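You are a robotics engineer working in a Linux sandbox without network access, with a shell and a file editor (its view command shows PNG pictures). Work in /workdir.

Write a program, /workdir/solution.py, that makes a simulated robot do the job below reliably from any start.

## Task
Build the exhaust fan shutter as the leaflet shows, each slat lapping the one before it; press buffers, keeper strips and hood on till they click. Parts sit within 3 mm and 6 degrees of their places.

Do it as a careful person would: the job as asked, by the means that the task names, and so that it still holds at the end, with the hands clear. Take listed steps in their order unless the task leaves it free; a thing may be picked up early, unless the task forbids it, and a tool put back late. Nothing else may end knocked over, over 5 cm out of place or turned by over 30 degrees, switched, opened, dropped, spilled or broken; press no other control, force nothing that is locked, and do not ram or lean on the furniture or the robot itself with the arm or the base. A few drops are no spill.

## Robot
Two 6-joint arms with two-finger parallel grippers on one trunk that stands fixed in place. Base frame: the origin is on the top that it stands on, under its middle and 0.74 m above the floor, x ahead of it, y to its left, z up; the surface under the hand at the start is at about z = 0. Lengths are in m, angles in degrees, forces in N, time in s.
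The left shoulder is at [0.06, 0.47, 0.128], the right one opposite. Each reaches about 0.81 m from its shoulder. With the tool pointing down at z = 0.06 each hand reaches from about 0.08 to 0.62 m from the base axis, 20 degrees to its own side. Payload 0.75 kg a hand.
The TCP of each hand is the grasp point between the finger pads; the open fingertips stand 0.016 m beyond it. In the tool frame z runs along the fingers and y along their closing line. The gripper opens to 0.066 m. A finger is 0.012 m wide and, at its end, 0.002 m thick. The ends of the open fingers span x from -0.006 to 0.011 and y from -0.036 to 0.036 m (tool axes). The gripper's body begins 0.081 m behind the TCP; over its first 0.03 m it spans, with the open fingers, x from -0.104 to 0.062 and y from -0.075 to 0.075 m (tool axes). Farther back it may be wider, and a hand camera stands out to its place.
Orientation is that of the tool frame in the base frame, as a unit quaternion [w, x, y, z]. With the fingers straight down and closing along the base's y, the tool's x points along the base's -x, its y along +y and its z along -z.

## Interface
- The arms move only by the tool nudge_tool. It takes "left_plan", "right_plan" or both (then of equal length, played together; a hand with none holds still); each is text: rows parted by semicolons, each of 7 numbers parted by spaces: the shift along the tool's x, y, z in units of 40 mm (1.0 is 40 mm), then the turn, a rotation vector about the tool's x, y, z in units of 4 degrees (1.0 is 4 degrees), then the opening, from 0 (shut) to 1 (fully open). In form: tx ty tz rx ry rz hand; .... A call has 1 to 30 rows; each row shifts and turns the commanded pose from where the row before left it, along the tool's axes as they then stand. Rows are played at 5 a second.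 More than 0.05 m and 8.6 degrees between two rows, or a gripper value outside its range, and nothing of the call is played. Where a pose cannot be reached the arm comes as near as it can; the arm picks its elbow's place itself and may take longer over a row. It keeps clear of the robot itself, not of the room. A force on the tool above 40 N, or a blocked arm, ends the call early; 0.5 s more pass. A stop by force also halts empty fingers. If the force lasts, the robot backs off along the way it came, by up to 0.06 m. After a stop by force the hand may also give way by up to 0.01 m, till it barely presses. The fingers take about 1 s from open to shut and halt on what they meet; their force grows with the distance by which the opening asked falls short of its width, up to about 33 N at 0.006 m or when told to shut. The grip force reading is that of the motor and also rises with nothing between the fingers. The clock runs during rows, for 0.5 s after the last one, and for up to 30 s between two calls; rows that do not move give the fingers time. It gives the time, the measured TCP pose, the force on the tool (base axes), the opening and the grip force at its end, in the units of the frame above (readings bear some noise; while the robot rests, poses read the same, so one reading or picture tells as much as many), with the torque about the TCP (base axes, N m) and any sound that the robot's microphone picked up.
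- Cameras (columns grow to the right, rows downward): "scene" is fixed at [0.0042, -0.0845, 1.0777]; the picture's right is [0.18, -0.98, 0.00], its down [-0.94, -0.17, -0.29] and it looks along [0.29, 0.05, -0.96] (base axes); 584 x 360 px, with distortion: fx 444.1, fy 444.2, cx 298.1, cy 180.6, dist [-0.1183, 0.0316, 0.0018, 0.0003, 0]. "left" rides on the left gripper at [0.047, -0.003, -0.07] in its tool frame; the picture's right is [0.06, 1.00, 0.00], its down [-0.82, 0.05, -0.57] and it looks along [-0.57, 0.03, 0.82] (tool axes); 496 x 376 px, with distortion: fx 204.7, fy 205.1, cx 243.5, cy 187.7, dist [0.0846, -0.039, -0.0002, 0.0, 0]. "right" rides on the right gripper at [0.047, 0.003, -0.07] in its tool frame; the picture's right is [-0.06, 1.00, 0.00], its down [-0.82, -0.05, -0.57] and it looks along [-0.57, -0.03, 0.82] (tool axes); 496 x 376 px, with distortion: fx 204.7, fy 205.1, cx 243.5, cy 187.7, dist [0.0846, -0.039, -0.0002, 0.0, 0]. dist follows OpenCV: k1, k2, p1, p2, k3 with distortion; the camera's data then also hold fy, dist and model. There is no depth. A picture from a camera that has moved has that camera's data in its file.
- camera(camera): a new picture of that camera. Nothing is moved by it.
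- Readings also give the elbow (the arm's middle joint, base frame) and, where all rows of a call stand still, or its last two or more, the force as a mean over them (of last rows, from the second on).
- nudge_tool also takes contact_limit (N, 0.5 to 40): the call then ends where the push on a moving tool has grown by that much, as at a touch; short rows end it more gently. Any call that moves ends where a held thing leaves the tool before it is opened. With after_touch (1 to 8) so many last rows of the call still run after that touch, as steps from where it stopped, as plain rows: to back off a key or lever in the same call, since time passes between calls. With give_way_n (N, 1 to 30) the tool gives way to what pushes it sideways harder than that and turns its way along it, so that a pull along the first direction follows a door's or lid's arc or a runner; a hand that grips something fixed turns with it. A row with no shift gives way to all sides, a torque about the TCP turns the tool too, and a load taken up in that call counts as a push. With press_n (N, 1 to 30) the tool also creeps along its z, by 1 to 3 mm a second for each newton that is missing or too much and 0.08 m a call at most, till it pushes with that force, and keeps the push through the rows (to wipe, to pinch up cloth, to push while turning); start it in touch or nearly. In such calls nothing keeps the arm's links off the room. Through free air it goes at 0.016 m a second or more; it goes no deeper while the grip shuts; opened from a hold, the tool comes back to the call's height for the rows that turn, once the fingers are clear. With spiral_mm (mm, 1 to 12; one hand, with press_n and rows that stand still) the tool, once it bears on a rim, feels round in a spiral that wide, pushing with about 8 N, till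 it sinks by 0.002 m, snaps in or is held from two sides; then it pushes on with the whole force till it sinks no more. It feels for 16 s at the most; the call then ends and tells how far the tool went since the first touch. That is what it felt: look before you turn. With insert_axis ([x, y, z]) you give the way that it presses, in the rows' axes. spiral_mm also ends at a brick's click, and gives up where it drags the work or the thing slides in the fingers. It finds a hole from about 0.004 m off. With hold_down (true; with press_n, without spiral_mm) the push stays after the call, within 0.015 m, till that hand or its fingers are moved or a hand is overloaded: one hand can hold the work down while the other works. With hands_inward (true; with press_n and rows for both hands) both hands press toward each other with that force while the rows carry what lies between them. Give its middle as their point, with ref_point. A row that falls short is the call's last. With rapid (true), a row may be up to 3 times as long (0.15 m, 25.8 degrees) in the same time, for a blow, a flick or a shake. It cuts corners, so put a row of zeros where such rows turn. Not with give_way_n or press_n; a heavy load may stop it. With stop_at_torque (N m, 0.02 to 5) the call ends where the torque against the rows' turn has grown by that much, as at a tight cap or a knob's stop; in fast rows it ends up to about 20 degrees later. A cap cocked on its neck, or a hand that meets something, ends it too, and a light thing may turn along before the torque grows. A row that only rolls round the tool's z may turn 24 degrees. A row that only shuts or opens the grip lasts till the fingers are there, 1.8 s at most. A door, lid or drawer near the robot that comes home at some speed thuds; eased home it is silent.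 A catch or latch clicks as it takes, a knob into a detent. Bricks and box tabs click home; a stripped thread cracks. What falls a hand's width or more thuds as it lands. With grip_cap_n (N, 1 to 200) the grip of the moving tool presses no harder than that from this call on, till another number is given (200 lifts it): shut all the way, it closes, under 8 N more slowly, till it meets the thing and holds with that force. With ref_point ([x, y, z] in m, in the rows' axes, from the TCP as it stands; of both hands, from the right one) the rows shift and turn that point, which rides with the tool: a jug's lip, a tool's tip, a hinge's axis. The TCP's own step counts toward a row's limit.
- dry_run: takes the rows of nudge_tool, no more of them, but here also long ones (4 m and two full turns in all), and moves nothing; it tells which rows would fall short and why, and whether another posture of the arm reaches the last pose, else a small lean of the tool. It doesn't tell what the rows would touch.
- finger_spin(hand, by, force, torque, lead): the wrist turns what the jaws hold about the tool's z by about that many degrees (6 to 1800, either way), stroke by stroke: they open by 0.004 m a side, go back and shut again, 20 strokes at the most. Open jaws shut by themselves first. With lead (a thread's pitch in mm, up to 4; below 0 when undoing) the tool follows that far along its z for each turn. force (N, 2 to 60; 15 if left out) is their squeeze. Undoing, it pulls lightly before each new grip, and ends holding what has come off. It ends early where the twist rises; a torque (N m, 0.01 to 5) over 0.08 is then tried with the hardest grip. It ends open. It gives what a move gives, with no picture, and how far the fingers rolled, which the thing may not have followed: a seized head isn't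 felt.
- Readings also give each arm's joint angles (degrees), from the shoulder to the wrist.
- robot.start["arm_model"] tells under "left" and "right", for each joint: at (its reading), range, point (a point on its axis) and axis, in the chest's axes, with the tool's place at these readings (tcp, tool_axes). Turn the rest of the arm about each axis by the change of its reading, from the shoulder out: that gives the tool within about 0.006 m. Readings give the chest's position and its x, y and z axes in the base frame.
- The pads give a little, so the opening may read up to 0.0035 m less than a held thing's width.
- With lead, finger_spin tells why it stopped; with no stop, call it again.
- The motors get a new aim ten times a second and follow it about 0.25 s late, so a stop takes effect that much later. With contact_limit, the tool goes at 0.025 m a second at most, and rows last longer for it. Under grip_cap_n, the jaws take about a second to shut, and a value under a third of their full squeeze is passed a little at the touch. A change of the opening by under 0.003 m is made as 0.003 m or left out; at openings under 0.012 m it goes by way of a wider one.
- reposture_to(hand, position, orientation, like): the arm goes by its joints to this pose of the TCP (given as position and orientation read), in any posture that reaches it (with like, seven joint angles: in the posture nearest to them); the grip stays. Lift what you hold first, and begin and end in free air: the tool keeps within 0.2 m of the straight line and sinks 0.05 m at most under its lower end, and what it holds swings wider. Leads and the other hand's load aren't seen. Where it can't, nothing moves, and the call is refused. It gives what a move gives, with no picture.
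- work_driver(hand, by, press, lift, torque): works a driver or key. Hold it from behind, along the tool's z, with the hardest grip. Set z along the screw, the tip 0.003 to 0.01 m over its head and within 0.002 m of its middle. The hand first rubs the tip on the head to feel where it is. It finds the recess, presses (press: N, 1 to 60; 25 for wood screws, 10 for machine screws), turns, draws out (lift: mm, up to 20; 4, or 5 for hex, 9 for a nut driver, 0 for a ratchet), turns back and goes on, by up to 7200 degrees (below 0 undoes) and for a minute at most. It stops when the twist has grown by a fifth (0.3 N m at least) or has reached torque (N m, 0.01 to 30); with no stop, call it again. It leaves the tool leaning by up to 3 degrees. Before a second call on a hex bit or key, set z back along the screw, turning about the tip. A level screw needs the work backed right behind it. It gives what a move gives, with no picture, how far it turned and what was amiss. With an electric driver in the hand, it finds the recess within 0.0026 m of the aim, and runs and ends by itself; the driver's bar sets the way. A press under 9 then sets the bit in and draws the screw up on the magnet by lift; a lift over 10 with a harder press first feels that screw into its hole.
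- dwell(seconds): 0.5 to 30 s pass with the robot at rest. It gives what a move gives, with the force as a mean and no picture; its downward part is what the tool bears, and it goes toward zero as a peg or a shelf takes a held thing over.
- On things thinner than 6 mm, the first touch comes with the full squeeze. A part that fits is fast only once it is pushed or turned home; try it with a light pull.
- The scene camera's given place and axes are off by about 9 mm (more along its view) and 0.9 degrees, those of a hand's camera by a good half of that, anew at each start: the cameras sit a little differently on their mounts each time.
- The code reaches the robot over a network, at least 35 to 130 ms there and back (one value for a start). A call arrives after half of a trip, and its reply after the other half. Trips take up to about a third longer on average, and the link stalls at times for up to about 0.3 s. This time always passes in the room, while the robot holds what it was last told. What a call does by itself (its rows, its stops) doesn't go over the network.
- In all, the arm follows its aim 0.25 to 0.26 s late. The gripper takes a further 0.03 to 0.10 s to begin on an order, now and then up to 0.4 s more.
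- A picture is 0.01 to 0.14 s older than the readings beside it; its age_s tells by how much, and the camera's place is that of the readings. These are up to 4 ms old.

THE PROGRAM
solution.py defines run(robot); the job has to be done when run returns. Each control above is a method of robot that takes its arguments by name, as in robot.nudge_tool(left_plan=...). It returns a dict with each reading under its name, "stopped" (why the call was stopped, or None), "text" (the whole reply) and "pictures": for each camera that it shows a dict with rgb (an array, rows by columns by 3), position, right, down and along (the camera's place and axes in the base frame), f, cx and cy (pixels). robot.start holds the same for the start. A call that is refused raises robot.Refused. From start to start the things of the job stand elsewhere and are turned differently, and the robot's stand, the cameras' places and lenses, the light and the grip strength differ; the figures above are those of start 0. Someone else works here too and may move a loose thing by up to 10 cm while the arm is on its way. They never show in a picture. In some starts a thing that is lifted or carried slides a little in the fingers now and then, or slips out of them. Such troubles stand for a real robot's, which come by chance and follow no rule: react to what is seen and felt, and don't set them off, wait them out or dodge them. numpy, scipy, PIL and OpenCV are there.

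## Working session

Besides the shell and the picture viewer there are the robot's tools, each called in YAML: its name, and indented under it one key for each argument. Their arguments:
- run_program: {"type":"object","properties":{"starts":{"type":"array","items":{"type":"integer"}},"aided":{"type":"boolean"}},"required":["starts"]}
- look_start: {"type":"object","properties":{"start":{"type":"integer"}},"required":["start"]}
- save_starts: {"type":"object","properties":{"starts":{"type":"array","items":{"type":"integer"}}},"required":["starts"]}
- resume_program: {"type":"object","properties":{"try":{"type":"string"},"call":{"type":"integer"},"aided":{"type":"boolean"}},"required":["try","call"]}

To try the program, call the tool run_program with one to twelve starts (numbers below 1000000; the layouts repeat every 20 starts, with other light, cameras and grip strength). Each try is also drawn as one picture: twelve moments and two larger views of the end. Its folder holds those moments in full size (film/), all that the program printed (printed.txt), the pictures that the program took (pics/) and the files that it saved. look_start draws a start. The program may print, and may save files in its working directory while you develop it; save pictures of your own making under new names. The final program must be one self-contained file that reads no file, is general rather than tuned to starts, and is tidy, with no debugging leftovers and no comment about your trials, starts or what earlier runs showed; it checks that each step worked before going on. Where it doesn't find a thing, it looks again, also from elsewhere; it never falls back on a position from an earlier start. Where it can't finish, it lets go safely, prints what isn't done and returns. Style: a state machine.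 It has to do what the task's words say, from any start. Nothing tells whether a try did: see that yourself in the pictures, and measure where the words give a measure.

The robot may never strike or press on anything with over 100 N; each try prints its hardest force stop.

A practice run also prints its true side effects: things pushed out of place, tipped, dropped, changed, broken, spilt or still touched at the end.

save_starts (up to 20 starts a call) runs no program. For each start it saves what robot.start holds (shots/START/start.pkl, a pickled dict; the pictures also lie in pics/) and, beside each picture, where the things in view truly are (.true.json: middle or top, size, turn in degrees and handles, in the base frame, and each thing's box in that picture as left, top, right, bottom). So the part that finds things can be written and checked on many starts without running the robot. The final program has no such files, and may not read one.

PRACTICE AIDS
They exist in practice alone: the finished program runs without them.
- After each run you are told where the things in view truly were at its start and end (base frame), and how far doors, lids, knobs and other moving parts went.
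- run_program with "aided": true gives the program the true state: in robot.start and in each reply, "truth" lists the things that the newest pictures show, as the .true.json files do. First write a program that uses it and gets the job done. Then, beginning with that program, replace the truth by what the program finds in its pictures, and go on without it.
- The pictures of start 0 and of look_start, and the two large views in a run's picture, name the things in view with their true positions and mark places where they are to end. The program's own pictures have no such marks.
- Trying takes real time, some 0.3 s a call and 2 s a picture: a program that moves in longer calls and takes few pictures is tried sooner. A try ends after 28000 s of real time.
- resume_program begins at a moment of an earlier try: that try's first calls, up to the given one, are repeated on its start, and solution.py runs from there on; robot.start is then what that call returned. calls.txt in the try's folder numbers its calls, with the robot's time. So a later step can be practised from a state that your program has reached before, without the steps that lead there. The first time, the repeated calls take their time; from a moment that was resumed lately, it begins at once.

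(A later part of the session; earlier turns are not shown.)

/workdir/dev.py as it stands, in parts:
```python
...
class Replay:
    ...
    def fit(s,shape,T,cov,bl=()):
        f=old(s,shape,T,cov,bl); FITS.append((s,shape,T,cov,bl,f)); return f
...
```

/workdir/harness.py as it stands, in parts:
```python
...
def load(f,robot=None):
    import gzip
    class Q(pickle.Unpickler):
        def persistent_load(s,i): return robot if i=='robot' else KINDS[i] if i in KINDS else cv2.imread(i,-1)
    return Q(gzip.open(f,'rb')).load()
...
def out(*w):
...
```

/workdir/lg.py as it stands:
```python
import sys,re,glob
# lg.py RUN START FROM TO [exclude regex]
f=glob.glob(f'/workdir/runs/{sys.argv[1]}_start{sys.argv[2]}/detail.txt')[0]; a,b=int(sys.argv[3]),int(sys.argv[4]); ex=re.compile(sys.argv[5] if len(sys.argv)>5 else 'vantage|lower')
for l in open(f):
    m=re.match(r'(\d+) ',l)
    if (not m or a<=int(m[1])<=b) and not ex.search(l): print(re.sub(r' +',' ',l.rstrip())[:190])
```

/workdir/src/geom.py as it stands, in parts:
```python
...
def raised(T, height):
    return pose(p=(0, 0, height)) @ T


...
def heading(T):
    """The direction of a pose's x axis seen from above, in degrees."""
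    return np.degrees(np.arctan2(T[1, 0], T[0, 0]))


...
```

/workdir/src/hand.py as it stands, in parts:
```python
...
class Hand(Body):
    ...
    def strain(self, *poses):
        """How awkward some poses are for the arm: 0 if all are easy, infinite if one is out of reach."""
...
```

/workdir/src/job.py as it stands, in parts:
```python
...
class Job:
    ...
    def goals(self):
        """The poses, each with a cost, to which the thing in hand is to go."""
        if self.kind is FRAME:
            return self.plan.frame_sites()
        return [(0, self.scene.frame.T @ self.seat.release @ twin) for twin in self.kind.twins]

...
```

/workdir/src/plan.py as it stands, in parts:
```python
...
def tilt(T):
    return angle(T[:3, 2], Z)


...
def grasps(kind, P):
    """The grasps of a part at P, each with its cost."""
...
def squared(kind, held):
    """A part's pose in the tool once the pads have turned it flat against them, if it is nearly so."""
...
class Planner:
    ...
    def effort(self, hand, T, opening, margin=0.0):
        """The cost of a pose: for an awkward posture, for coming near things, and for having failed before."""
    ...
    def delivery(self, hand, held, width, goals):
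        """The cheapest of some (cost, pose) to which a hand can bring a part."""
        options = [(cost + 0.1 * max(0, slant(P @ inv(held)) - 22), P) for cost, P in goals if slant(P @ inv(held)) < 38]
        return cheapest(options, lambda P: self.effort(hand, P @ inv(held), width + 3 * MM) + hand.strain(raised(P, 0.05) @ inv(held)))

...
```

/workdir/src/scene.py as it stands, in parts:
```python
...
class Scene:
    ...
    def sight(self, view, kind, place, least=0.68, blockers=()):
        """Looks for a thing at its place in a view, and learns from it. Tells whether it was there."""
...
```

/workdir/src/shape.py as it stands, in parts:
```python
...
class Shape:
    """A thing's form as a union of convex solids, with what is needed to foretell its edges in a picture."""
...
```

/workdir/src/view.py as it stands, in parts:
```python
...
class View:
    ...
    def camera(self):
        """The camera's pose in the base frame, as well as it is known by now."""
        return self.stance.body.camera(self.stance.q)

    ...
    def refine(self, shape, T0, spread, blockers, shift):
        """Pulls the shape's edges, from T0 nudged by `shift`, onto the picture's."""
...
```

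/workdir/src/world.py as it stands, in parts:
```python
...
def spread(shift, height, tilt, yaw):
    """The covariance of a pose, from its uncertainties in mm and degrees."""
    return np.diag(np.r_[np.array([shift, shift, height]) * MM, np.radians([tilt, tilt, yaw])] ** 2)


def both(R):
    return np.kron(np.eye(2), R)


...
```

View /workdir/v/m1.png

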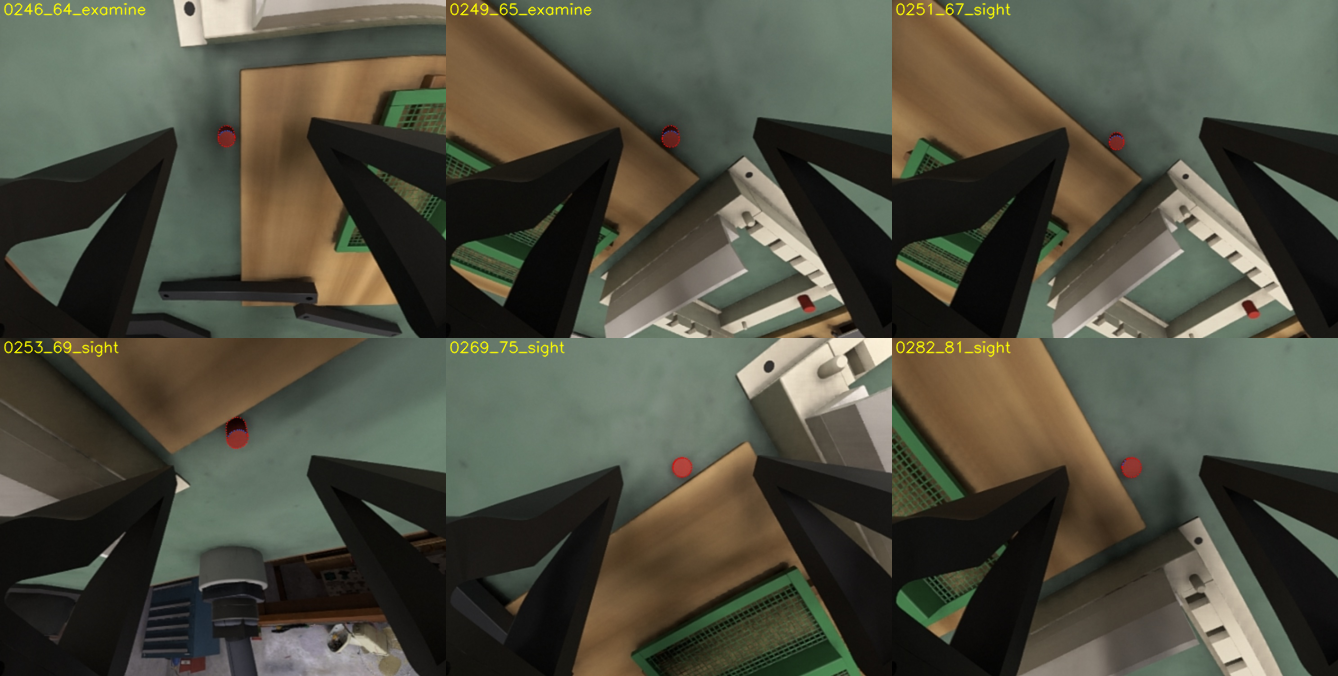

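View /workdir/v/m.png

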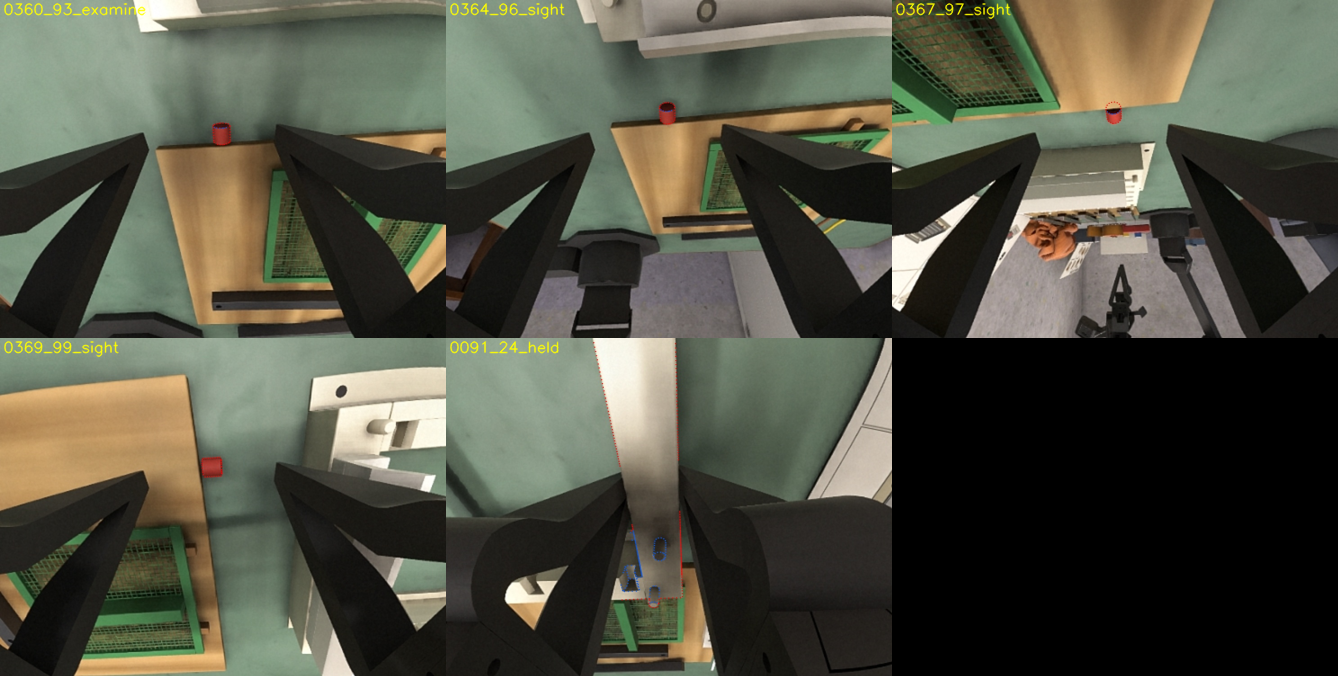

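```bash
cd /workdir; grep -h -B1 -A1 "STATE pick buffer" runs/02*/detail.txt | grep -E "check|pick (right|left)" | cut -c1-120 | head -60; python - <<'E'
import json,glob
for s in range(20):
    f=glob.glob(f'shots/{s}/**/*scene*.true.json',recursive=True)
    d=json.load(open(f[0]))
    if s==0: print(json.dumps(d)[:1500])
    L=d if isinstance(d,list) else d.get('things',d)
    print(s,[(t.get('middle') or t.get('top')) for t in L if 'buffer' in t['name']])
E
```

```text
160   pick right 1.89 -1 0 -20 0.013 sunk 0.00263
216   pick right 1.86 1 0 -20 0.013 sunk 0.00375
276   pick right 2.41 -1 0 28 0.013 sunk 0.00337
164   check [[-211.0, 261.5, -12.5]] 0.783 False
164   pick right 1.83 -1 0 -20 0 0.013 sunk 0.00264
214   check [[77.3, 505.6, -22.3]] 0.688 False
214   pick right 2.4 -1 0 28 0 0.013 sunk 0.00342
328   check [[146.4, 340.6, -22.6]] 0.804 False
328   pick right 2.52 1 0 -28 0 0.013 sunk 0.0037
216   check [[25.3, 577.0, -21.4]] 0.968 False
216   pick right 2.59 -1 0 28 0 0.013 sunk 0.00246
251   check [[75.5, 214.6, -21.5]] 0.467 False
251   pick right 2.13 1 0 20 0 0.013 sunk 0.00245
367   check [[23.6, 241.3, -14.1]] 89.9 False
367   pick right 17.7 1 0 10 0 0.013 sunk 0.00571
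201   check [[-22.6, 341.6, -10.9]] 0.258 False
201   pick right 1.33 1 0 20 0 0.013 sunk 0.00101
251   check [[121.3, 228.9, -20.7]] 0.215 False
251   pick right 1.93 -1 0 -20 0 0.013 sunk 0.00621
267   check [[121.4, 228.9, -20.5]] 0.311 False
267   pick right 2.14 1 0 20 0 0.013 sunk 0.00604
280   check [[121.2, 228.9, -20.5]] 0.555 False
280   pick right 2.23 -1 0 20 0 0.013 sunk 0.00608
297   check [[120.8, 229.0, -21.0]] 0.478 False
297   pick right 2.34 -1 0 -20 0 0.013 sunk 0.00654
180   check [[-176.8, 445.1, -12.6]] 0.604 False
180   pick right 1.4 1 0 20 0 0.013 sunk 0.00264
192   check [[-239.3, 432.8, -11.4]] 0.542 False
192   pick right 1.39 1 0 20 0 0.013 sunk 0.00141
265   check [[42.5, 257.9, -11.2]] 0.28 False
265   pick left 1.95 -1 0 20 0 0.013 sunk 0.00127
{"time_s": 0.0, "things": [{"name": "shutter frame", "centre": [0.337, 0.089, 0.022], "size": [0.212, 0.192, 0.043], "yaw": -85.0, "tilt": 0, "foot_top_z": [0.0, 0.043], "box": [205, 122, 296, 205]}, {"name": "shutter slat", "centre": [0.242, 0.31, 0.024], "size": [0.161, 0.037, 0.014], "yaw": -90.0, "tilt": 0, "foot_top_z": [0.017, 0.031], "box": [126, 173, 189, 197]}, {"name": "shutter slat", "centre": [0.306, 0.31, 0.024], "size": [0.161, 0.037, 0.014], "yaw": -90.0, "tilt": 0, "foot_top_z": [0.017, 0.031], "box": [133, 149, 195, 172]}, {"name": "shutter slat", "centre": [0.37, 0.31, 0.024], "size": [0.161, 0.037, 0.014], "yaw": -90.0, "tilt": 0, "foot_top_z": [0.017, 0.031], "box": [140, 126, 200, 148]}, {"name": "shutter slat", "centre": [0.434, 0.31, 0.024], "size": [0.161, 0.037, 0.014], "yaw": -90.0, "tilt": 0, "foot_top_z": [0.017, 0.031], "box": [147, 105, 206, 126]}, {"name": "shutter slat", "centre": [0.498, 0.31, 0.024], "size": [0.161, 0.037, 0.014], "yaw": -90.0, "tilt": 0, "foot_top_z":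 [0.017, 0.031]}, {"name": "insect screen", "centre": [0.327, -0.14, 0.024], "size": [0.137, 0.141, 0.016], "yaw": -61.0, "tilt": 0, "foot_top_z": [0.016, 0.032], "box": [305, 155, 378, 217]}, {"name": "rubber buffer", "centre": [0.462, -0.103, 0.015], "size": [0.012, 0.012, 0.012], "yaw": -167.0, "tilt": 0, "foot_top_z": [0.009, 0.021]}, {"name": "rubber buffer", "centre": [0.285, -0.37, 0.006], "size": [0.012, 0.012, 0.012], "yaw": -96.0, "tilt": 0, "foot_top_z": [0.0, 0.012],
0 [None, None]
1 [None, None]
2 []
3 [None, None]
4 [None]
5 [None]
6 []
7 [None]
8 [None]
9 [None, None]
10 [None, None]
11 [None, None]
12 []
13 [None]
14 [None, None]
15 [None, None]
16 [None]
17 [None, None]
18 [None, None]
19 [None]
```

```bash
cd /workdir; cat > t19.py <<'E'
from harness import *
import glob
rows=[]
files=[f for f in sorted(glob.glob('runs/02[25]_start*/dbg/*sight.pkl'))]
import re
todo=[]
for d in sorted(glob.glob('runs/02[25]_start*')):
    for l in open(d+'/detail.txt'):
        m=re.match(r'(\d+) +sight buffer W0\.9',l)
        if m: todo+=glob.glob(f'{d}/dbg/{int(m[1]):04d}_*_sight.pkl')
shapes={r:Shape([rod(2,6-r,6+r,0,0,r,'red',16)],1.5) for r in(6,5.9)}
for f in sorted(set(todo))[:70]:
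    v,(kind,fit,T0)=load(f)
    if kind is not BUFFER: continue
    P=v.camera@fit.T
    if tilt(P)>10: continue
    ax=both(v.camera[:3,:3].T); out=[]
    for r,sh in shapes.items():
        g=v.refine(sh,fit.T,ax@spread(10,10,0.1,0.1)@ax.T,[],np.zeros(6))
        z=(v.camera@g.T)[2,3]*1e3; out.append(z-(9 if P[2,3]>0.003 else 0))
    rows.append([np.linalg.norm(fit.T[:3,3])*1e3,P[2,3]*1e3]+out)
r=np.array(sorted(rows)); print(r.round(1)); print(r.mean(0),r.std(0))
E
python t19.py
```

```text
[[118.8   8.2  -0.8   0.9]
 [120.9   6.6  -2.6  -1.1]
 [121.1   6.5  -2.8  -1.2]
 [127.1  -1.4  -1.4   0.3]
 [129.9  -3.3  -3.3  -1.2]
 [130.   -3.4  -3.3  -1.3]
 [133.1  -2.8  -3.7  -1.5]
 [133.7   8.1  -0.8   1.2]
 [134.1   7.7  -2.1  -0.1]
 [134.4  -2.2  -2.8  -0.8]
 [134.5   7.8  -0.9   1.1]
 [134.7  -3.2  -3.2  -1. ]
 [134.8   8.   -0.9   0.9]
 [134.9   6.5  -2.8  -0.8]
 [135.4  -3.2  -2.9  -0.8]
 [135.4  -3.2  -3.   -1.1]
 [135.5  -2.2  -2.1   0. ]
 [136.4   6.1  -3.6  -1.5]
 [136.8   7.6  -1.5   0.7]
 [136.9  -2.5  -2.6  -0.5]
 [137.7   6.5  -2.7  -0.7]
 [138.    7.8  -1.2   0.8]
 [138.3  -3.5  -4.2  -2. ]
 [141.9  -2.   -2.5  -0.4]
 [142.1  -1.1  -1.1   1. ]
 [142.5   6.7  -3.8  -1.7]
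 [142.9  -0.9  -0.7   1.3]
 [145.5  -2.   -2.9  -0.8]
 [146.3  -4.2  -4.6  -2.5]
 [149.2  -3.9  -4.5  -2.5]
 [149.4  -3.4  -3.2  -0.9]
 [153.7   7.4  -2.   -0.1]
 [164.9   6.8  -2.7  -0.4]
 [165.5  -2.3  -3.2  -0.6]
 [166.2  -2.3  -2.4   0.1]
 [166.8  -2.1  -3.3  -0.7]
 [166.9  -1.9  -3.3  -1. ]
 [172.8  -2.3  -2.9  -0.4]
 [194.1   6.4  -3.6  -0.6]
 [194.6   6.3  -3.8  -0.8]
 [197.2  -1.8  -3.3  -0.6]
 [266.8  -4.2 -11.1  -8.7]]
[148.13   1.32  -2.87  -0.71] [26.42  4.85  1.65  1.57]
```

```bash
cd /workdir; python - <<'E'
import pickle,numpy as np
M=pickle.load(open('runs/025_start14/moves.pkl','rb'))
for n,k,o in M:
    if 89<=n<=100:
        s='right' if 'right_plan' in k else 'left'
        rows=np.array([[float(x) for x in r.split()] for r in k[s+'_plan'].split(';')])
        print(n,s,len(rows),o[s+'_position'],o[s+'_orientation'],o[s+'_joint angles'],o[s+'_wrist_force'],o['t'])
        if n==92: print(rows.round(2)); print(o['text'])
E
python lg.py 025 14 0 68 'vantage|lower|sight frame' | cut -c1-200
```

```text
89 right 3 [0.3659, 0.0123, 0.0245] [0.031, 0.666, 0.745, 0.023] [59.0, 50.1, 0.0, 49.7, -4.1, 78.2, 143.4] [3.0, 3.1, 3.1] 208.5
90 right 7 [0.3657, 0.009, 0.0612] [0.04, 0.67, 0.741, 0.007] [59.1, 50.0, 0.0, 42.8, -4.6, 87.1, 143.5] [3.3, 5.8, -8.0] 210.6
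92 right 30 [0.3478, 0.0007, 0.0347] [0.043, 0.45, 0.892, -0.023] [60.4, 48.4, 0.0, 51.0, -5.1, 83.0, 114.7] [-3.1, -5.1, 0.5] 218.1
[[-0.04 -0.11  0.23  0.14 -0.18 -0.79  0.  ]
 [-0.05 -0.02 -0.02 -0.12 -0.09 -1.4   0.  ]
 [-0.02 -0.09 -0.03 -0.02 -0.   -2.09  0.  ]
 [-0.01 -0.1  -0.03 -0.02 -0.01 -2.09  0.  ]
 [ 0.   -0.1  -0.03 -0.02 -0.01 -2.09  0.  ]
 [ 0.02 -0.1  -0.03 -0.02 -0.01 -2.09  0.  ]
 [ 0.03 -0.09 -0.03 -0.02 -0.01 -2.09  0.  ]
 [ 0.04 -0.09 -0.03 -0.02 -0.02 -2.09  0.  ]
 [ 0.06 -0.08 -0.03 -0.02 -0.02 -2.09  0.  ]
 [ 0.07 -0.07 -0.03 -0.01 -0.02 -2.09  0.  ]
 [ 0.08 -0.06 -0.03 -0.01 -0.02 -2.09  0.  ]
 [ 0.08 -0.05 -0.03 -0.01 -0.02 -2.09  0.  ]
 [ 0.09 -0.03 -0.03 -0.01 -0.02 -2.09  0.  ]
 [ 0.09 -0.02 -0.03 -0.   -0.02 -2.09  0.  ]
 [ 0.09 -0.01 -0.03  0.   -0.02 -2.09  0.  ]
 [ 0.09  0.01 -0.03  0.   -0.02 -2.08  0.  ]
 [ 0.09  0.02 -0.03  0.01 -0.02 -2.08  0.  ]
 [ 0.09  0.03 -0.03  0.01 -0.02 -2.08  0.  ]
 [ 0.08  0.04 -0.03  0.01 -0.02 -2.08  0.  ]
 [ 0.07  0.06 -0.03  0.01 -0.02 -2.08  0.  ]
 [ 0.07  0.07 -0.03  0.02 -0.01 -2.08  0.  ]
 [ 0.05  0.07 -0.03  0.02 -0.01 -2.08  0.  ]
 [ 0.04  0.08 -0.04  0.02 -0.01 -2.08  0.  ]
 [ 0.03  0.09 -0.04  0.02 -0.01 -2.08  0.  ]
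 [ 0.02  0.09 -0.04  0.02 -0.   -2.08  0.  ]
 [ 0.    0.09 -0.04  0.02 -0.   -2.08  0.  ]
 [-0.01  0.09 -0.04  0.02  0.   -2.08  0.  ]
 [-0.02  0.09 -0.04  0.02  0.01 -2.08  0.  ]
 [-0.04  0.08 -0.04  0.02  0.01 -2.08  0.  ]
 [-0.05  0.08 -0.04  0.02  0.01 -2.08  0.  ]]
t: 218.1
left_position: [0.2392, 0.3433, 0.1706]
left_orientation: [-0.007, 0.02, 1.0, 0.008]
left_wrist_force: [0.5, -0.3, 0.7]
left_torque: [-0.03, -0.01, 0.0]
left_gripper_width: 0.066
left_grasp_force: 0.0
left_joint angles: [35.4, -24.7, 0.0, 125.3, -0.2, 80.6, 33.1]
left_elbow: [0.0021, 0.511, 0.4251]
right_position: [0.3478, 0.0007, 0.0347]
right_orientation: [0.043, 0.45, 0.892, -0.023]
right_wrist_force: [-3.1, -5.1, 0.5]
right_torque: [0.28, -0.03, 0.21]
right_gripper_width: 0.0216
right_grasp_force: 33.1
right_joint angles: [60.4, 48.4, 0.0, 51.0, -5.1, 83.0, 114.7]
right_elbow: [0.1899, -0.241, 0.2829]
right joints allow a turn about the tool's z of: [60.0, -290.0]
chest position: [0.0, 0.0, 0.1279]
chest axes: [[1.0, 0.0, 0.0], [0.0, 1.0, 0.0], [0.0, 0.0, 1.0]]
stops so far: 1
stopped in row 7 (right hand): the arm was blocked; the commanded pose is now the measured one
93 right 2 [0.348, 0.0008, 0.0346] [0.043, 0.45, 0.891, -0.025] [60.4, 48.6, 0.0, 50.6, -5.1, 83.3, 114.7] [-3.8, -5.7, -1.7] 219.1
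94 right 6 [0.3524, 0.0025, 0.0745] [0.042, 0.465, 0.884, -0.037] [60.0, 50.5, 0.0, 39.5, -5.0, 94.0, 115.3] [-3.5, -4.7, -6.2] 220.9
95 right 9 [0.3704, 0.0105, 0.0441] [0.025, 0.673, 0.739, 0.019] [58.2, 50.0, 0.0, 46.0, -3.2, 82.4, 143.2] [0.1, 1.7, -5.7] 223.4
96 right 3 [0.3661, 0.0098, 0.0274] [0.024, 0.67, 0.742, 0.017] [58.6, 49.9, 0.0, 49.5, -3.1, 79.2, 143.2] [6.5, 8.9, -5.2] 224.6
97 right 2 [0.3664, 0.0115, 0.0254] [0.02, 0.669, 0.743, 0.022] [58.5, 49.8, 0.0, 50.0, -2.7, 78.1, 143.0] [7.0, 8.7, -5.7] 225.6
98 right 2 [0.3662, 0.0108, 0.0266] [0.021, 0.67, 0.742, 0.026] [58.5, 49.2, 0.0, 51.0, -2.9, 77.3, 143.2] [4.4, 8.2, -6.9] 226.6
99 right 2 [0.3651, 0.013, 0.0284] [0.02, 0.666, 0.745, 0.033] [58.8, 48.6, 0.0, 51.8, -3.1, 76.2, 142.9] [4.1, 6.0, -5.0] 227.6
100 right 2 [0.3653, 0.0122, 0.0278] [0.019, 0.667, 0.744, 0.034] [58.6, 48.4, 0.0, 52.4, -2.8, 75.7, 142.9] [4.0, 6.9, -4.0] 228.6
0 STATE begin frame 0 t=0.0 real=0
1 STATE survey frame 0 t=3.6 real=3
22 STATE find frame 0 t=31.4 real=43
22 leads [(0.59, [0.281, 0.041]), (0.4, [0.572, 0.248]), (0.4, [0.29, 0.017]), (0.39, [0.269, 0.221]), (0.35, [0.44, 0.251])]
24 examine frame 0.504 90 [67. 54. 93. 45.] W0.93 m0.93 w0.89 c0.98 s1.0 n733
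26 examine frame 0.515 90 [69. 49. 94. 39.] W0.94 m0.94 w0.90 c1.00 s1.1 n583
26 STATE calibrate frame 0 t=45.0 real=65
43 STATE pick frame 0 t=94.7 real=139
43 pick right 5.38 1 0.02 0 0 0.013 sunk 0
43 PRINT frame, pick: a pose is out of reach
43 STATE recover frame 0 t=94.7 real=141
45 STATE find frame 0 t=101.7 real=149
45 leads [(0.42, [0.575, 0.251]), (0.36, [0.434, 0.251]), (0.28, [0.506, 0.254]), (0.28, [0.257, 0.224])]
48 examine frame 0.51 0 [46. 66. 42. 94.] W0.94 m0.94 w0.91 c1.00 s1.4 n688
51 examine frame 0.578 0 [48. 68. 51. 88.] W0.88 m0.89 w0.80 c0.96 s0.5 n595
51 STATE calibrate frame 0 t=122.0 real=182
68 STATE pick frame 0 t=173.1 real=257
68 pick right 6.86 -1 -0.02 0 0 0.013 sunk 0
```

View /workdir/runs/025_start14/film.png

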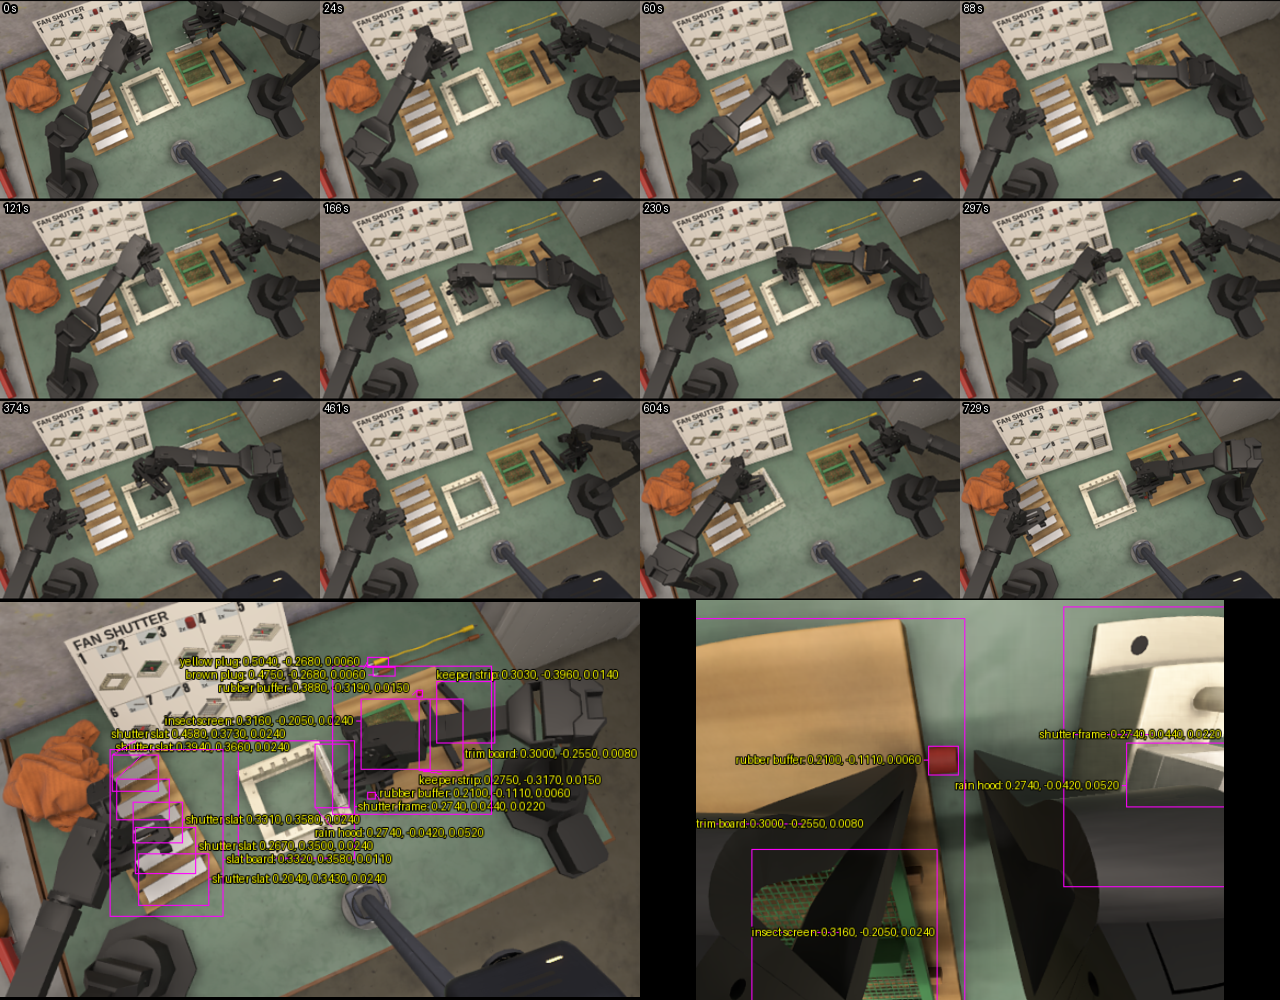

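```bash
cd /workdir; cat > t20.py <<'E'
from harness import *
job,_=load('runs/025_start14/ck/0068_pick.pkl')
P=job.part.T; print(P[:3,3],heading(P)); pl=job.plan; goals=job.goals(); print([(round(c,2),g[:2,3].round(3),round(heading(g))) for c,g in goals])
for cost,g in grasps(FRAME,P):
    if g.lean: continue
    for hand in job.hands:
        T,w,_=g.at(P); held=squared(FRAME,inv(T)@P)
        print(FRAME.handles.index(g.handle) if 0 else [h is g.handle for h in FRAME.handles].index(True),g.way,g.offset,hand.side,T[:3,3].round(3),'c %.2f'%cost,'strain %.2f effort %.2f up %.2f'%(hand.strain(T),pl.effort(hand,T,w+0.013),hand.strain(raised(T,0.05))),'deliv %.2f'%pl.delivery(hand,held,w,goals)[0])
E
python t20.py
```

```text
[ 0.28  0.03 -0.  ] -88.56415808324971
[(np.float64(0.77), array([0.27, 0.04]), 180), (np.float64(0.98), array([0.27, 0.04]), 180), (np.float64(1.01), array([0.27, 0.04]), 180), (np.float64(1.03), array([0.27, 0.04]), -174), (np.float64(1.06), array([0.27, 0.04]), -174), (np.float64(1.24), array([0.27, 0.03]), -174)]
0 1 0.0 left [0.36 0.04 0.03] c 0.00 strain 0.00 effort 5.80 up 0.00 deliv 1.06
0 1 0.0 right [0.36 0.04 0.03] c 0.00 strain inf effort inf up inf deliv 1.01
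0 1 0.02 left [0.36 0.02 0.03] c 0.25 strain 0.00 effort 5.20 up 0.00 deliv 1.57
0 1 0.02 right [0.36 0.02 0.03] c 0.25 strain 0.00 effort 5.20 up inf deliv 1.01
0 1 -0.02 left [0.36 0.06 0.03] c 0.50 strain 0.00 effort 6.40 up 0.00 deliv 1.11
0 1 -0.02 right [0.36 0.06 0.03] c 0.50 strain inf effort inf up inf deliv 1.01
0 -1 0.0 left [0.36 0.03 0.03] c 0.00 strain 0.00 effort 5.80 up 0.00 deliv 1.14
0 -1 0.0 right [0.36 0.03 0.03] c 0.00 strain inf effort inf up inf deliv 1.01
0 -1 0.02 left [0.36 0.05 0.03] c 0.25 strain 0.00 effort 6.40 up 0.00 deliv 1.03
0 -1 0.02 right [0.36 0.05 0.03] c 0.25 strain inf effort inf up inf deliv 1.01
0 -1 -0.02 left [0.36 0.01 0.03] c 0.50 strain 0.00 effort 5.20 up 0.00 deliv 1.81
0 -1 -0.02 right [0.36 0.01 0.03] c 0.50 strain 0.00 effort 5.20 up 0.07 deliv 1.08
1 1 0.0 left [ 0.29 -0.05  0.03] c 1.50 strain 0.00 effort 0.00 up 0.04 deliv 7.88
1 1 0.0 right [ 0.29 -0.05  0.03] c 1.50 strain 0.00 effort 0.00 up 0.00 deliv inf
1 -1 0.0 left [ 0.28 -0.05  0.03] c 1.50 strain 0.00 effort 0.00 up 0.00 deliv 8.68
1 -1 0.0 right [ 0.28 -0.05  0.03] c 1.50 strain 0.00 effort 0.00 up 0.00 deliv inf
2 1 0.0 left [0.27 0.11 0.03] c 1.50 strain 0.00 effort 0.00 up 0.00 deliv 9.81
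2 1 0.0 right [0.27 0.11 0.03] c 1.50 strain inf effort inf up inf deliv inf
2 -1 0.0 left [0.28 0.11 0.03] c 1.50 strain 0.00 effort 0.00 up 0.00 deliv 9.80
2 -1 0.0 right [0.28 0.11 0.03] c 1.50 strain inf effort inf up inf deliv inf
```

```bash
cd /workdir; for f in runs/02[25]_start*/detail.txt; do awk -v f=$f '/STATE insert buffer/{on=1; print f} /STATE (check|recover)/{on=0} on&&/lower|off|press|snap|slid/{print}' $f | sed 's/  */ /g' | cut -c1-110; done | head -150
```

```text
runs/022_start0/detail.txt
173 off [[0.2, 1.1, 31.2]]
182 off [[-0.1, 0.5, 11.2]]
183 lower 10.6 [ 0.03 0.23 10.57 0.58 -0.24 -0.45] F [1.9 4.8 0.1]
184 lower 10.2 [-0.12 0.33 10.15 0.66 -0.2 -0.38] F [0.8 5. 0.6]
185 lower 7.75 [-1.18 0.17 7.72 0.73 -0.46 -0.03] F [2.1 5.3 0.2]
186 lower 5.62 [-0.48 0.04 5.58 0.85 -0.68 -0.02] F [2.2 4.9 0.3]
187 lower 4.65 [-0.65 -0.32 4.6 0.98 -0.66 -0.17] F [2.6 5.2 1.7]
188 lower 4.74 [-0.55 -0.33 4.7 0.99 -0.66 -0.17] F [0.6 2.1 0.2]
189 lower 3.3 [-0.2 0.63 3.24 1.37 -0.75 -0.39] F [1.8 5.1 2.1]
190 lower 1.77 [-0.5 0.88 1.69 1.67 -0.85 -0.35] F [3. 8.1 1.2]
191 lower 1.27 [-0.64 0.46 1.2 1.68 -0.89 -0.35] F [2. 8. 1.3]
192 lower 0.237 [-1.34 -1.16 0.19 1.13 -0.84 -0.28] F [0.5 5.2 1. ]
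runs/022_start0/detail.txt
231 off [[-2.4, -3.5, 43.4]]
240 off [[-0.4, -1.3, 11.6]]
247 off [[0.8, 2.3, 5.7]]
254 off [[-0.1, 0.1, 11.2]]
255 lower 10.5 [-0.57 -0.47 10.46 0.39 -0.87 -0.06] F [-1.2 -2.2 -0.1]
256 lower 7.53 [-0.57 -0.66 7.54 0.16 -0.76 -0.1 ] F [-2.5 -4.1 -0.1]
257 lower 4.96 [-0.11 0.46 4.97 0.12 -0.84 -0.11] F [-2.5 -6. -0.3]
258 lower 4.91 [-0.03 0.55 4.92 0.09 -0.55 -0.5 ] F [-1.1 -4.4 1.8]
259 lower 3.96 [-0.46 1.27 3.96 0.27 -0.63 -0.58] F [0.7 1.7 1.1]
260 lower 0.114 [-1.49 1.24 0.12 0.01 -0.54 -0.19] F [-2. -4.1 0.3]
261 off [[0.7, -1.0, 0.5]]
262 press 10 [0.9 3.1 5. ] [226.63 129.5 42.27] []
263 press 17 [ 1.9 2.9 13. ] [226.82 129.6 42.07] []
264 ! None heard: snap
264 press 24 [-0.5 -0.8 16.4] [227.07 129.79 41.05] ['heard: snap']
runs/022_start0/detail.txt
289 off [[-2.0, 1.5, 30.6]]
298 off [[0.5, -0.3, 10.1]]
299 lower 8.73 [-0.13 -0.13 8.74 -0.05 -0.17 0.05] F [-3.1 -4.1 0. ]
300 lower 5.77 [ 1.02 -0.21 5.85 -0.4 -0.25 -0.3 ] F [-3.5 -5. 0.6]
301 lower 5.85 [ 0.3 1.24 5.85 0.02 0. -0.33] F [-0.9 -1.5 1.2]
302 lower 5.69 [ 0.56 1.51 5.68 0.08 -0.15 -0.35] F [1.8 1.1 8.7]
303 off [[-0.9, -1.7, 5.9]]
312 off [[-0.4, 0.3, 9.5]]
313 lower 9.52 [-0.61 -0.44 9.43 0.5 -0.13 0.17] F [1.8 4.5 0.5]
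314 lower 6.03 [ 0.09 -0.32 5.91 0.68 -0.26 -0.29] F [ 3.6 4. -0.3]
315 lower 3.75 [-0.08 -0.59 3.63 0.75 -0.33 -0.26] F [ 3. 4.9 -0.6]
316 lower 0.193 [-0.7 -0.62 -0.02 1.23 -0.28 -0.17] F [3.9 5.6 0. ]
317 off [[0.3, -0.0, 0.5]]
318 press 10 [3.1 4.3 7.4] [306.96 127.85 36.17] []
319 press 17 [ 3. 3. 10.9] [306.7 127.43 35.97] []
320 press 24 [ 0.8 1.4 15.1] [306.84 127.31 35.87] []
321 ! None heard: snap
321 press 31 [ 2.8 8.5 19.9] [307.15 127.06 34.88] ['heard: snap']
runs/025_start0/detail.txt
177 off [[0.5, 1.3, 34.4]]
186 off [[0.1, 0.0, 9.0]]
187 lower 10.1 [-0.32 1.08 10.03 0.71 -0.47 -0.19] F [1.9 4.2 0.2]
188 lower 8.2 [-0.33 0.65 8.17 0.68 -0.61 -0.02] F [1.6 5. 0.4]
189 lower 8.4 [-0.26 0.98 8.36 0.87 -0.52 -0.08] F [1.3 3.7 0. ]
190 lower 6.94 [ 0.23 0.05 6.91 0.62 -0.66 -0.35] F [2. 4.5 0.9]
191 lower 5.18 [ 0.06 0.04 5.15 0.72 -0.7 -0.47] F [2. 4.8 0. ]
192 lower 3.77 [-0.23 0.45 3.73 0.94 -0.6 -0.51] F [2.8 6.6 0.8]
193 lower 2.42 [-0.5 0.58 2.37 1.1 -0.76 -0.35] F [2.2 7. 0.5]
194 lower 2.06 [-0.62 0.6 2.01 1.12 -0.94 -0.19] F [1.4 4.5 1.4]
195 lower 1.82 [-0.74 0.64 1.77 1.1 -1.13 -0.07] F [2. 6.1 1.8]
196 slid W0.89 m0.97 w0.95 c0.66 s0.3 n40 [-0.1 -0.2 0. -1.2 0.6 0.3]
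196 off [[0.0, -0.9, 1.9]]
197 press 12 [0.5 1.4 4.4] [228.84 131.63 38.69]
198 press 20 [ 0.7 1.9 12.5] [228.93 131.62 38.44]
199 press 28 [ 1.1 3.9 17.2] [228.94 131.3 37.8 ]
200 press 36 [ 0.8 6.2 22.9] [229.05 131.38 37.75]
201 press 44 [ 2.7 7.5 36.2] [229.27 131.31 37.59]
204 ! None heard: snap
runs/025_start0/detail.txt
runs/025_start0/detail.txt
runs/025_start0/detail.txt
341 off [[2.0, 1.6, 27.9]]
349 slid W0.85 m0.95 w0.94 c0.57 s1.7 n42 [ 1.2 1.1 -0.6 2.1 -6.9 0.5]
349 off [[-1.0, -1.1, 8.5]]
356 off [[-0.3, 0.2, 9.1]]
357 lower 7.02 [-1.93 0.73 6.83 0.99 -2.33 -0.4 ] F [-0.6 -2.7 0. ]
358 lower 4.87 [-0.48 0.39 4.72 1.19 -1.53 -0.74] F [-1.7 -3.9 0.1]
359 lower 4.69 [-0.33 0.41 4.54 1.13 -1.54 -0.83] F [0.6 1.5 1.4]
360 lower 4.49 [-0.24 0.41 4.34 1.12 -1.54 -0.83] F [1.6 1.9 2.5]
361 off [[-0.5, -0.6, 4.7]]
362 press 12 [1.9 4.6 4. ] [311.86 140.96 43.68]
363 press 20 [ 2.4 5.6 13.3] [311.79 139.6 38.84]
364 press 28 [ 1.2 3.9 16.7] [311.72 139.07 38.1 ]
365 press 36 [ 2. 6.6 20.8] [311.83 139. 38.05]
366 press 44 [ 4.1 9.7 27.8] [311.89 138.9 37.99]
367 ! None heard: snap
367 press 49.3 [ 3.1 8.5 35.1] [312.09 138.89 37.9 ]
runs/025_start14/detail.txt
runs/025_start14/detail.txt
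231 slid W0.86 m0.87 w0.77 c0.95 s0.9 n26 [ 0.3 -0.8 -15.6 -5.8 -5.2 -1.4]
runs/025_start14/detail.txt
runs/025_start18/detail.txt
216 off [[-3.8, 1.5, 28.1]]
225 off [[-0.3, 0.2, 9.9]]
226 lower 10.2 [ 0.08 -0.2 10.25 0.25 -1.19 -0.32] F [ 0.1 -1. -1.2]
227 lower 6.1 [-0.73 0.58 6.13 0.45 -1.11 -0.7 ] F [ 2.7 6.3 -0.2]
228 lower 4.99 [-0.83 -0.1 5. 0.56 -1.04 -0.68] F [ 2.3 7.1 -0.6]
229 lower 5.94 [-0.53 -1.07 5.99 0.27 -1.28 -0.62] F [-0.2 -0.9 -2. ]
230 lower 6.09 [-0.64 1. 6.06 0.98 -1.14 -0.63] F [ 1.6 4.8 -0.3]
231 lower 5.09 [-0.6 0.64 5.06 1. -1.13 -0.76] F [3.5 5.3 1. ]
232 lower 4.74 [-0.96 0.28 4.73 0.96 -1.37 -0.71] F [0.4 2.2 2.6]
233 lower 4.75 [ 0.03 0.57 4.75 1.08 -1.7 -0.61] F [ 1.5 3.7 -1.1]
234 lower 0.804 [ 0.41 -0.67 0.84 0.72 -1.78 -0.82] F [ 1.7 4.6 -0.8]
235 lower 1.09 [ 0.08 -0.51 1.12 0.78 -1.67 -0.9 ] F [-0.3 -1.3 -0.5]
236 off [[-0.9, 0.1, 1.3]]
237 press 12 [-1.5 -2.6 1.7] [240.27 114.77 36.16]
238 ! None heard: snap
238 press 20 [-1.5 -0.6 12.2] [240.08 114.94 34.72]
runs/025_start3/detail.txt
207 off [[-6.2, 15.8, 25.8]]
212 off [[0.3, 0.0, 9.0]]
213 lower 4.26 [ 1.02 -0.49 4.22 -0.62 1.64 0.3 ] F [-1.1 -2.9 0.6]
214 lower 3.51 [ 3.12 1.46 3.54 -0.34 0.17 0.3 ] F [-0.6 -1.4 4.4]
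215 lower 3.43 [ 2.77 1.24 3.57 -0.76 -0.53 0.05] F [1.4 2.2 6.6]
216 off [[-3.8, -0.6, 2.1]]
217 press 12 [2. 1.2 7.1] [234.48 128.66 41.24]
218 press 20 [ 0.8 0.8 14.3] [234.42 128.59 41.26]
219 press 28 [-0.3 -1.9 18.8] [234.28 128.23 41.23]
220 press 36 [ 1. 3.3 26.6] [234.19 127.74 41.1 ]
221 press 44 [ 0.5 1.5 30.7] [231.53 125.38 34.83]
222 press 48.3 [ 1.3 3.9 33.2] [231.5 125.21 34.92]
runs/025_start3/detail.txt
280 off [[0.1, 1.5, 34.9]]
runs/025_start3/detail.txt
287 slid W0.87 m0.94 w0.90 c0.71 s0.6 n41 [ 0.9 0.9 0.4 4.2 -3.9 -0.2]
287 off [[-2.1, -2.1, 39.9]]
291 off [[-0.0, -0.1, 9.4]]
292 lower 6.51 [-0.05 -0.3 6.55 0.35 0.13 -0.28] F [ 0. -0.5 1.9]
293 lower 4.31 [0.17 0.33 4.37 0.43 0.19 0.19] F [-0.6 0.3 0.9]
294 lower 2.51 [ 0.25 -0.36 2.58 0.49 0.19 0.31] F [-1. -0.2 1.9]
295 lower 0.319 [ 0.33 -0.21 0.38 0.51 0.2 0.31] F [-0.7 0.7 1.9]
296 off [[0.4, 1.3, -0.2]]
297 press 12 [ 1.3 -2.1 5.4] [298.22 143.64 37.05]
298 press 20 [ 1.5 -3.7 9.5] [298.12 143.65 36.85]
299 press 28 [ 3.7 -4.9 15.5] [298.01 143.64 36.75]
300 ! None heard: snap
300 press 36 [ 4.1 -4.1 21.1] [297.81 143.59 35.86]
```

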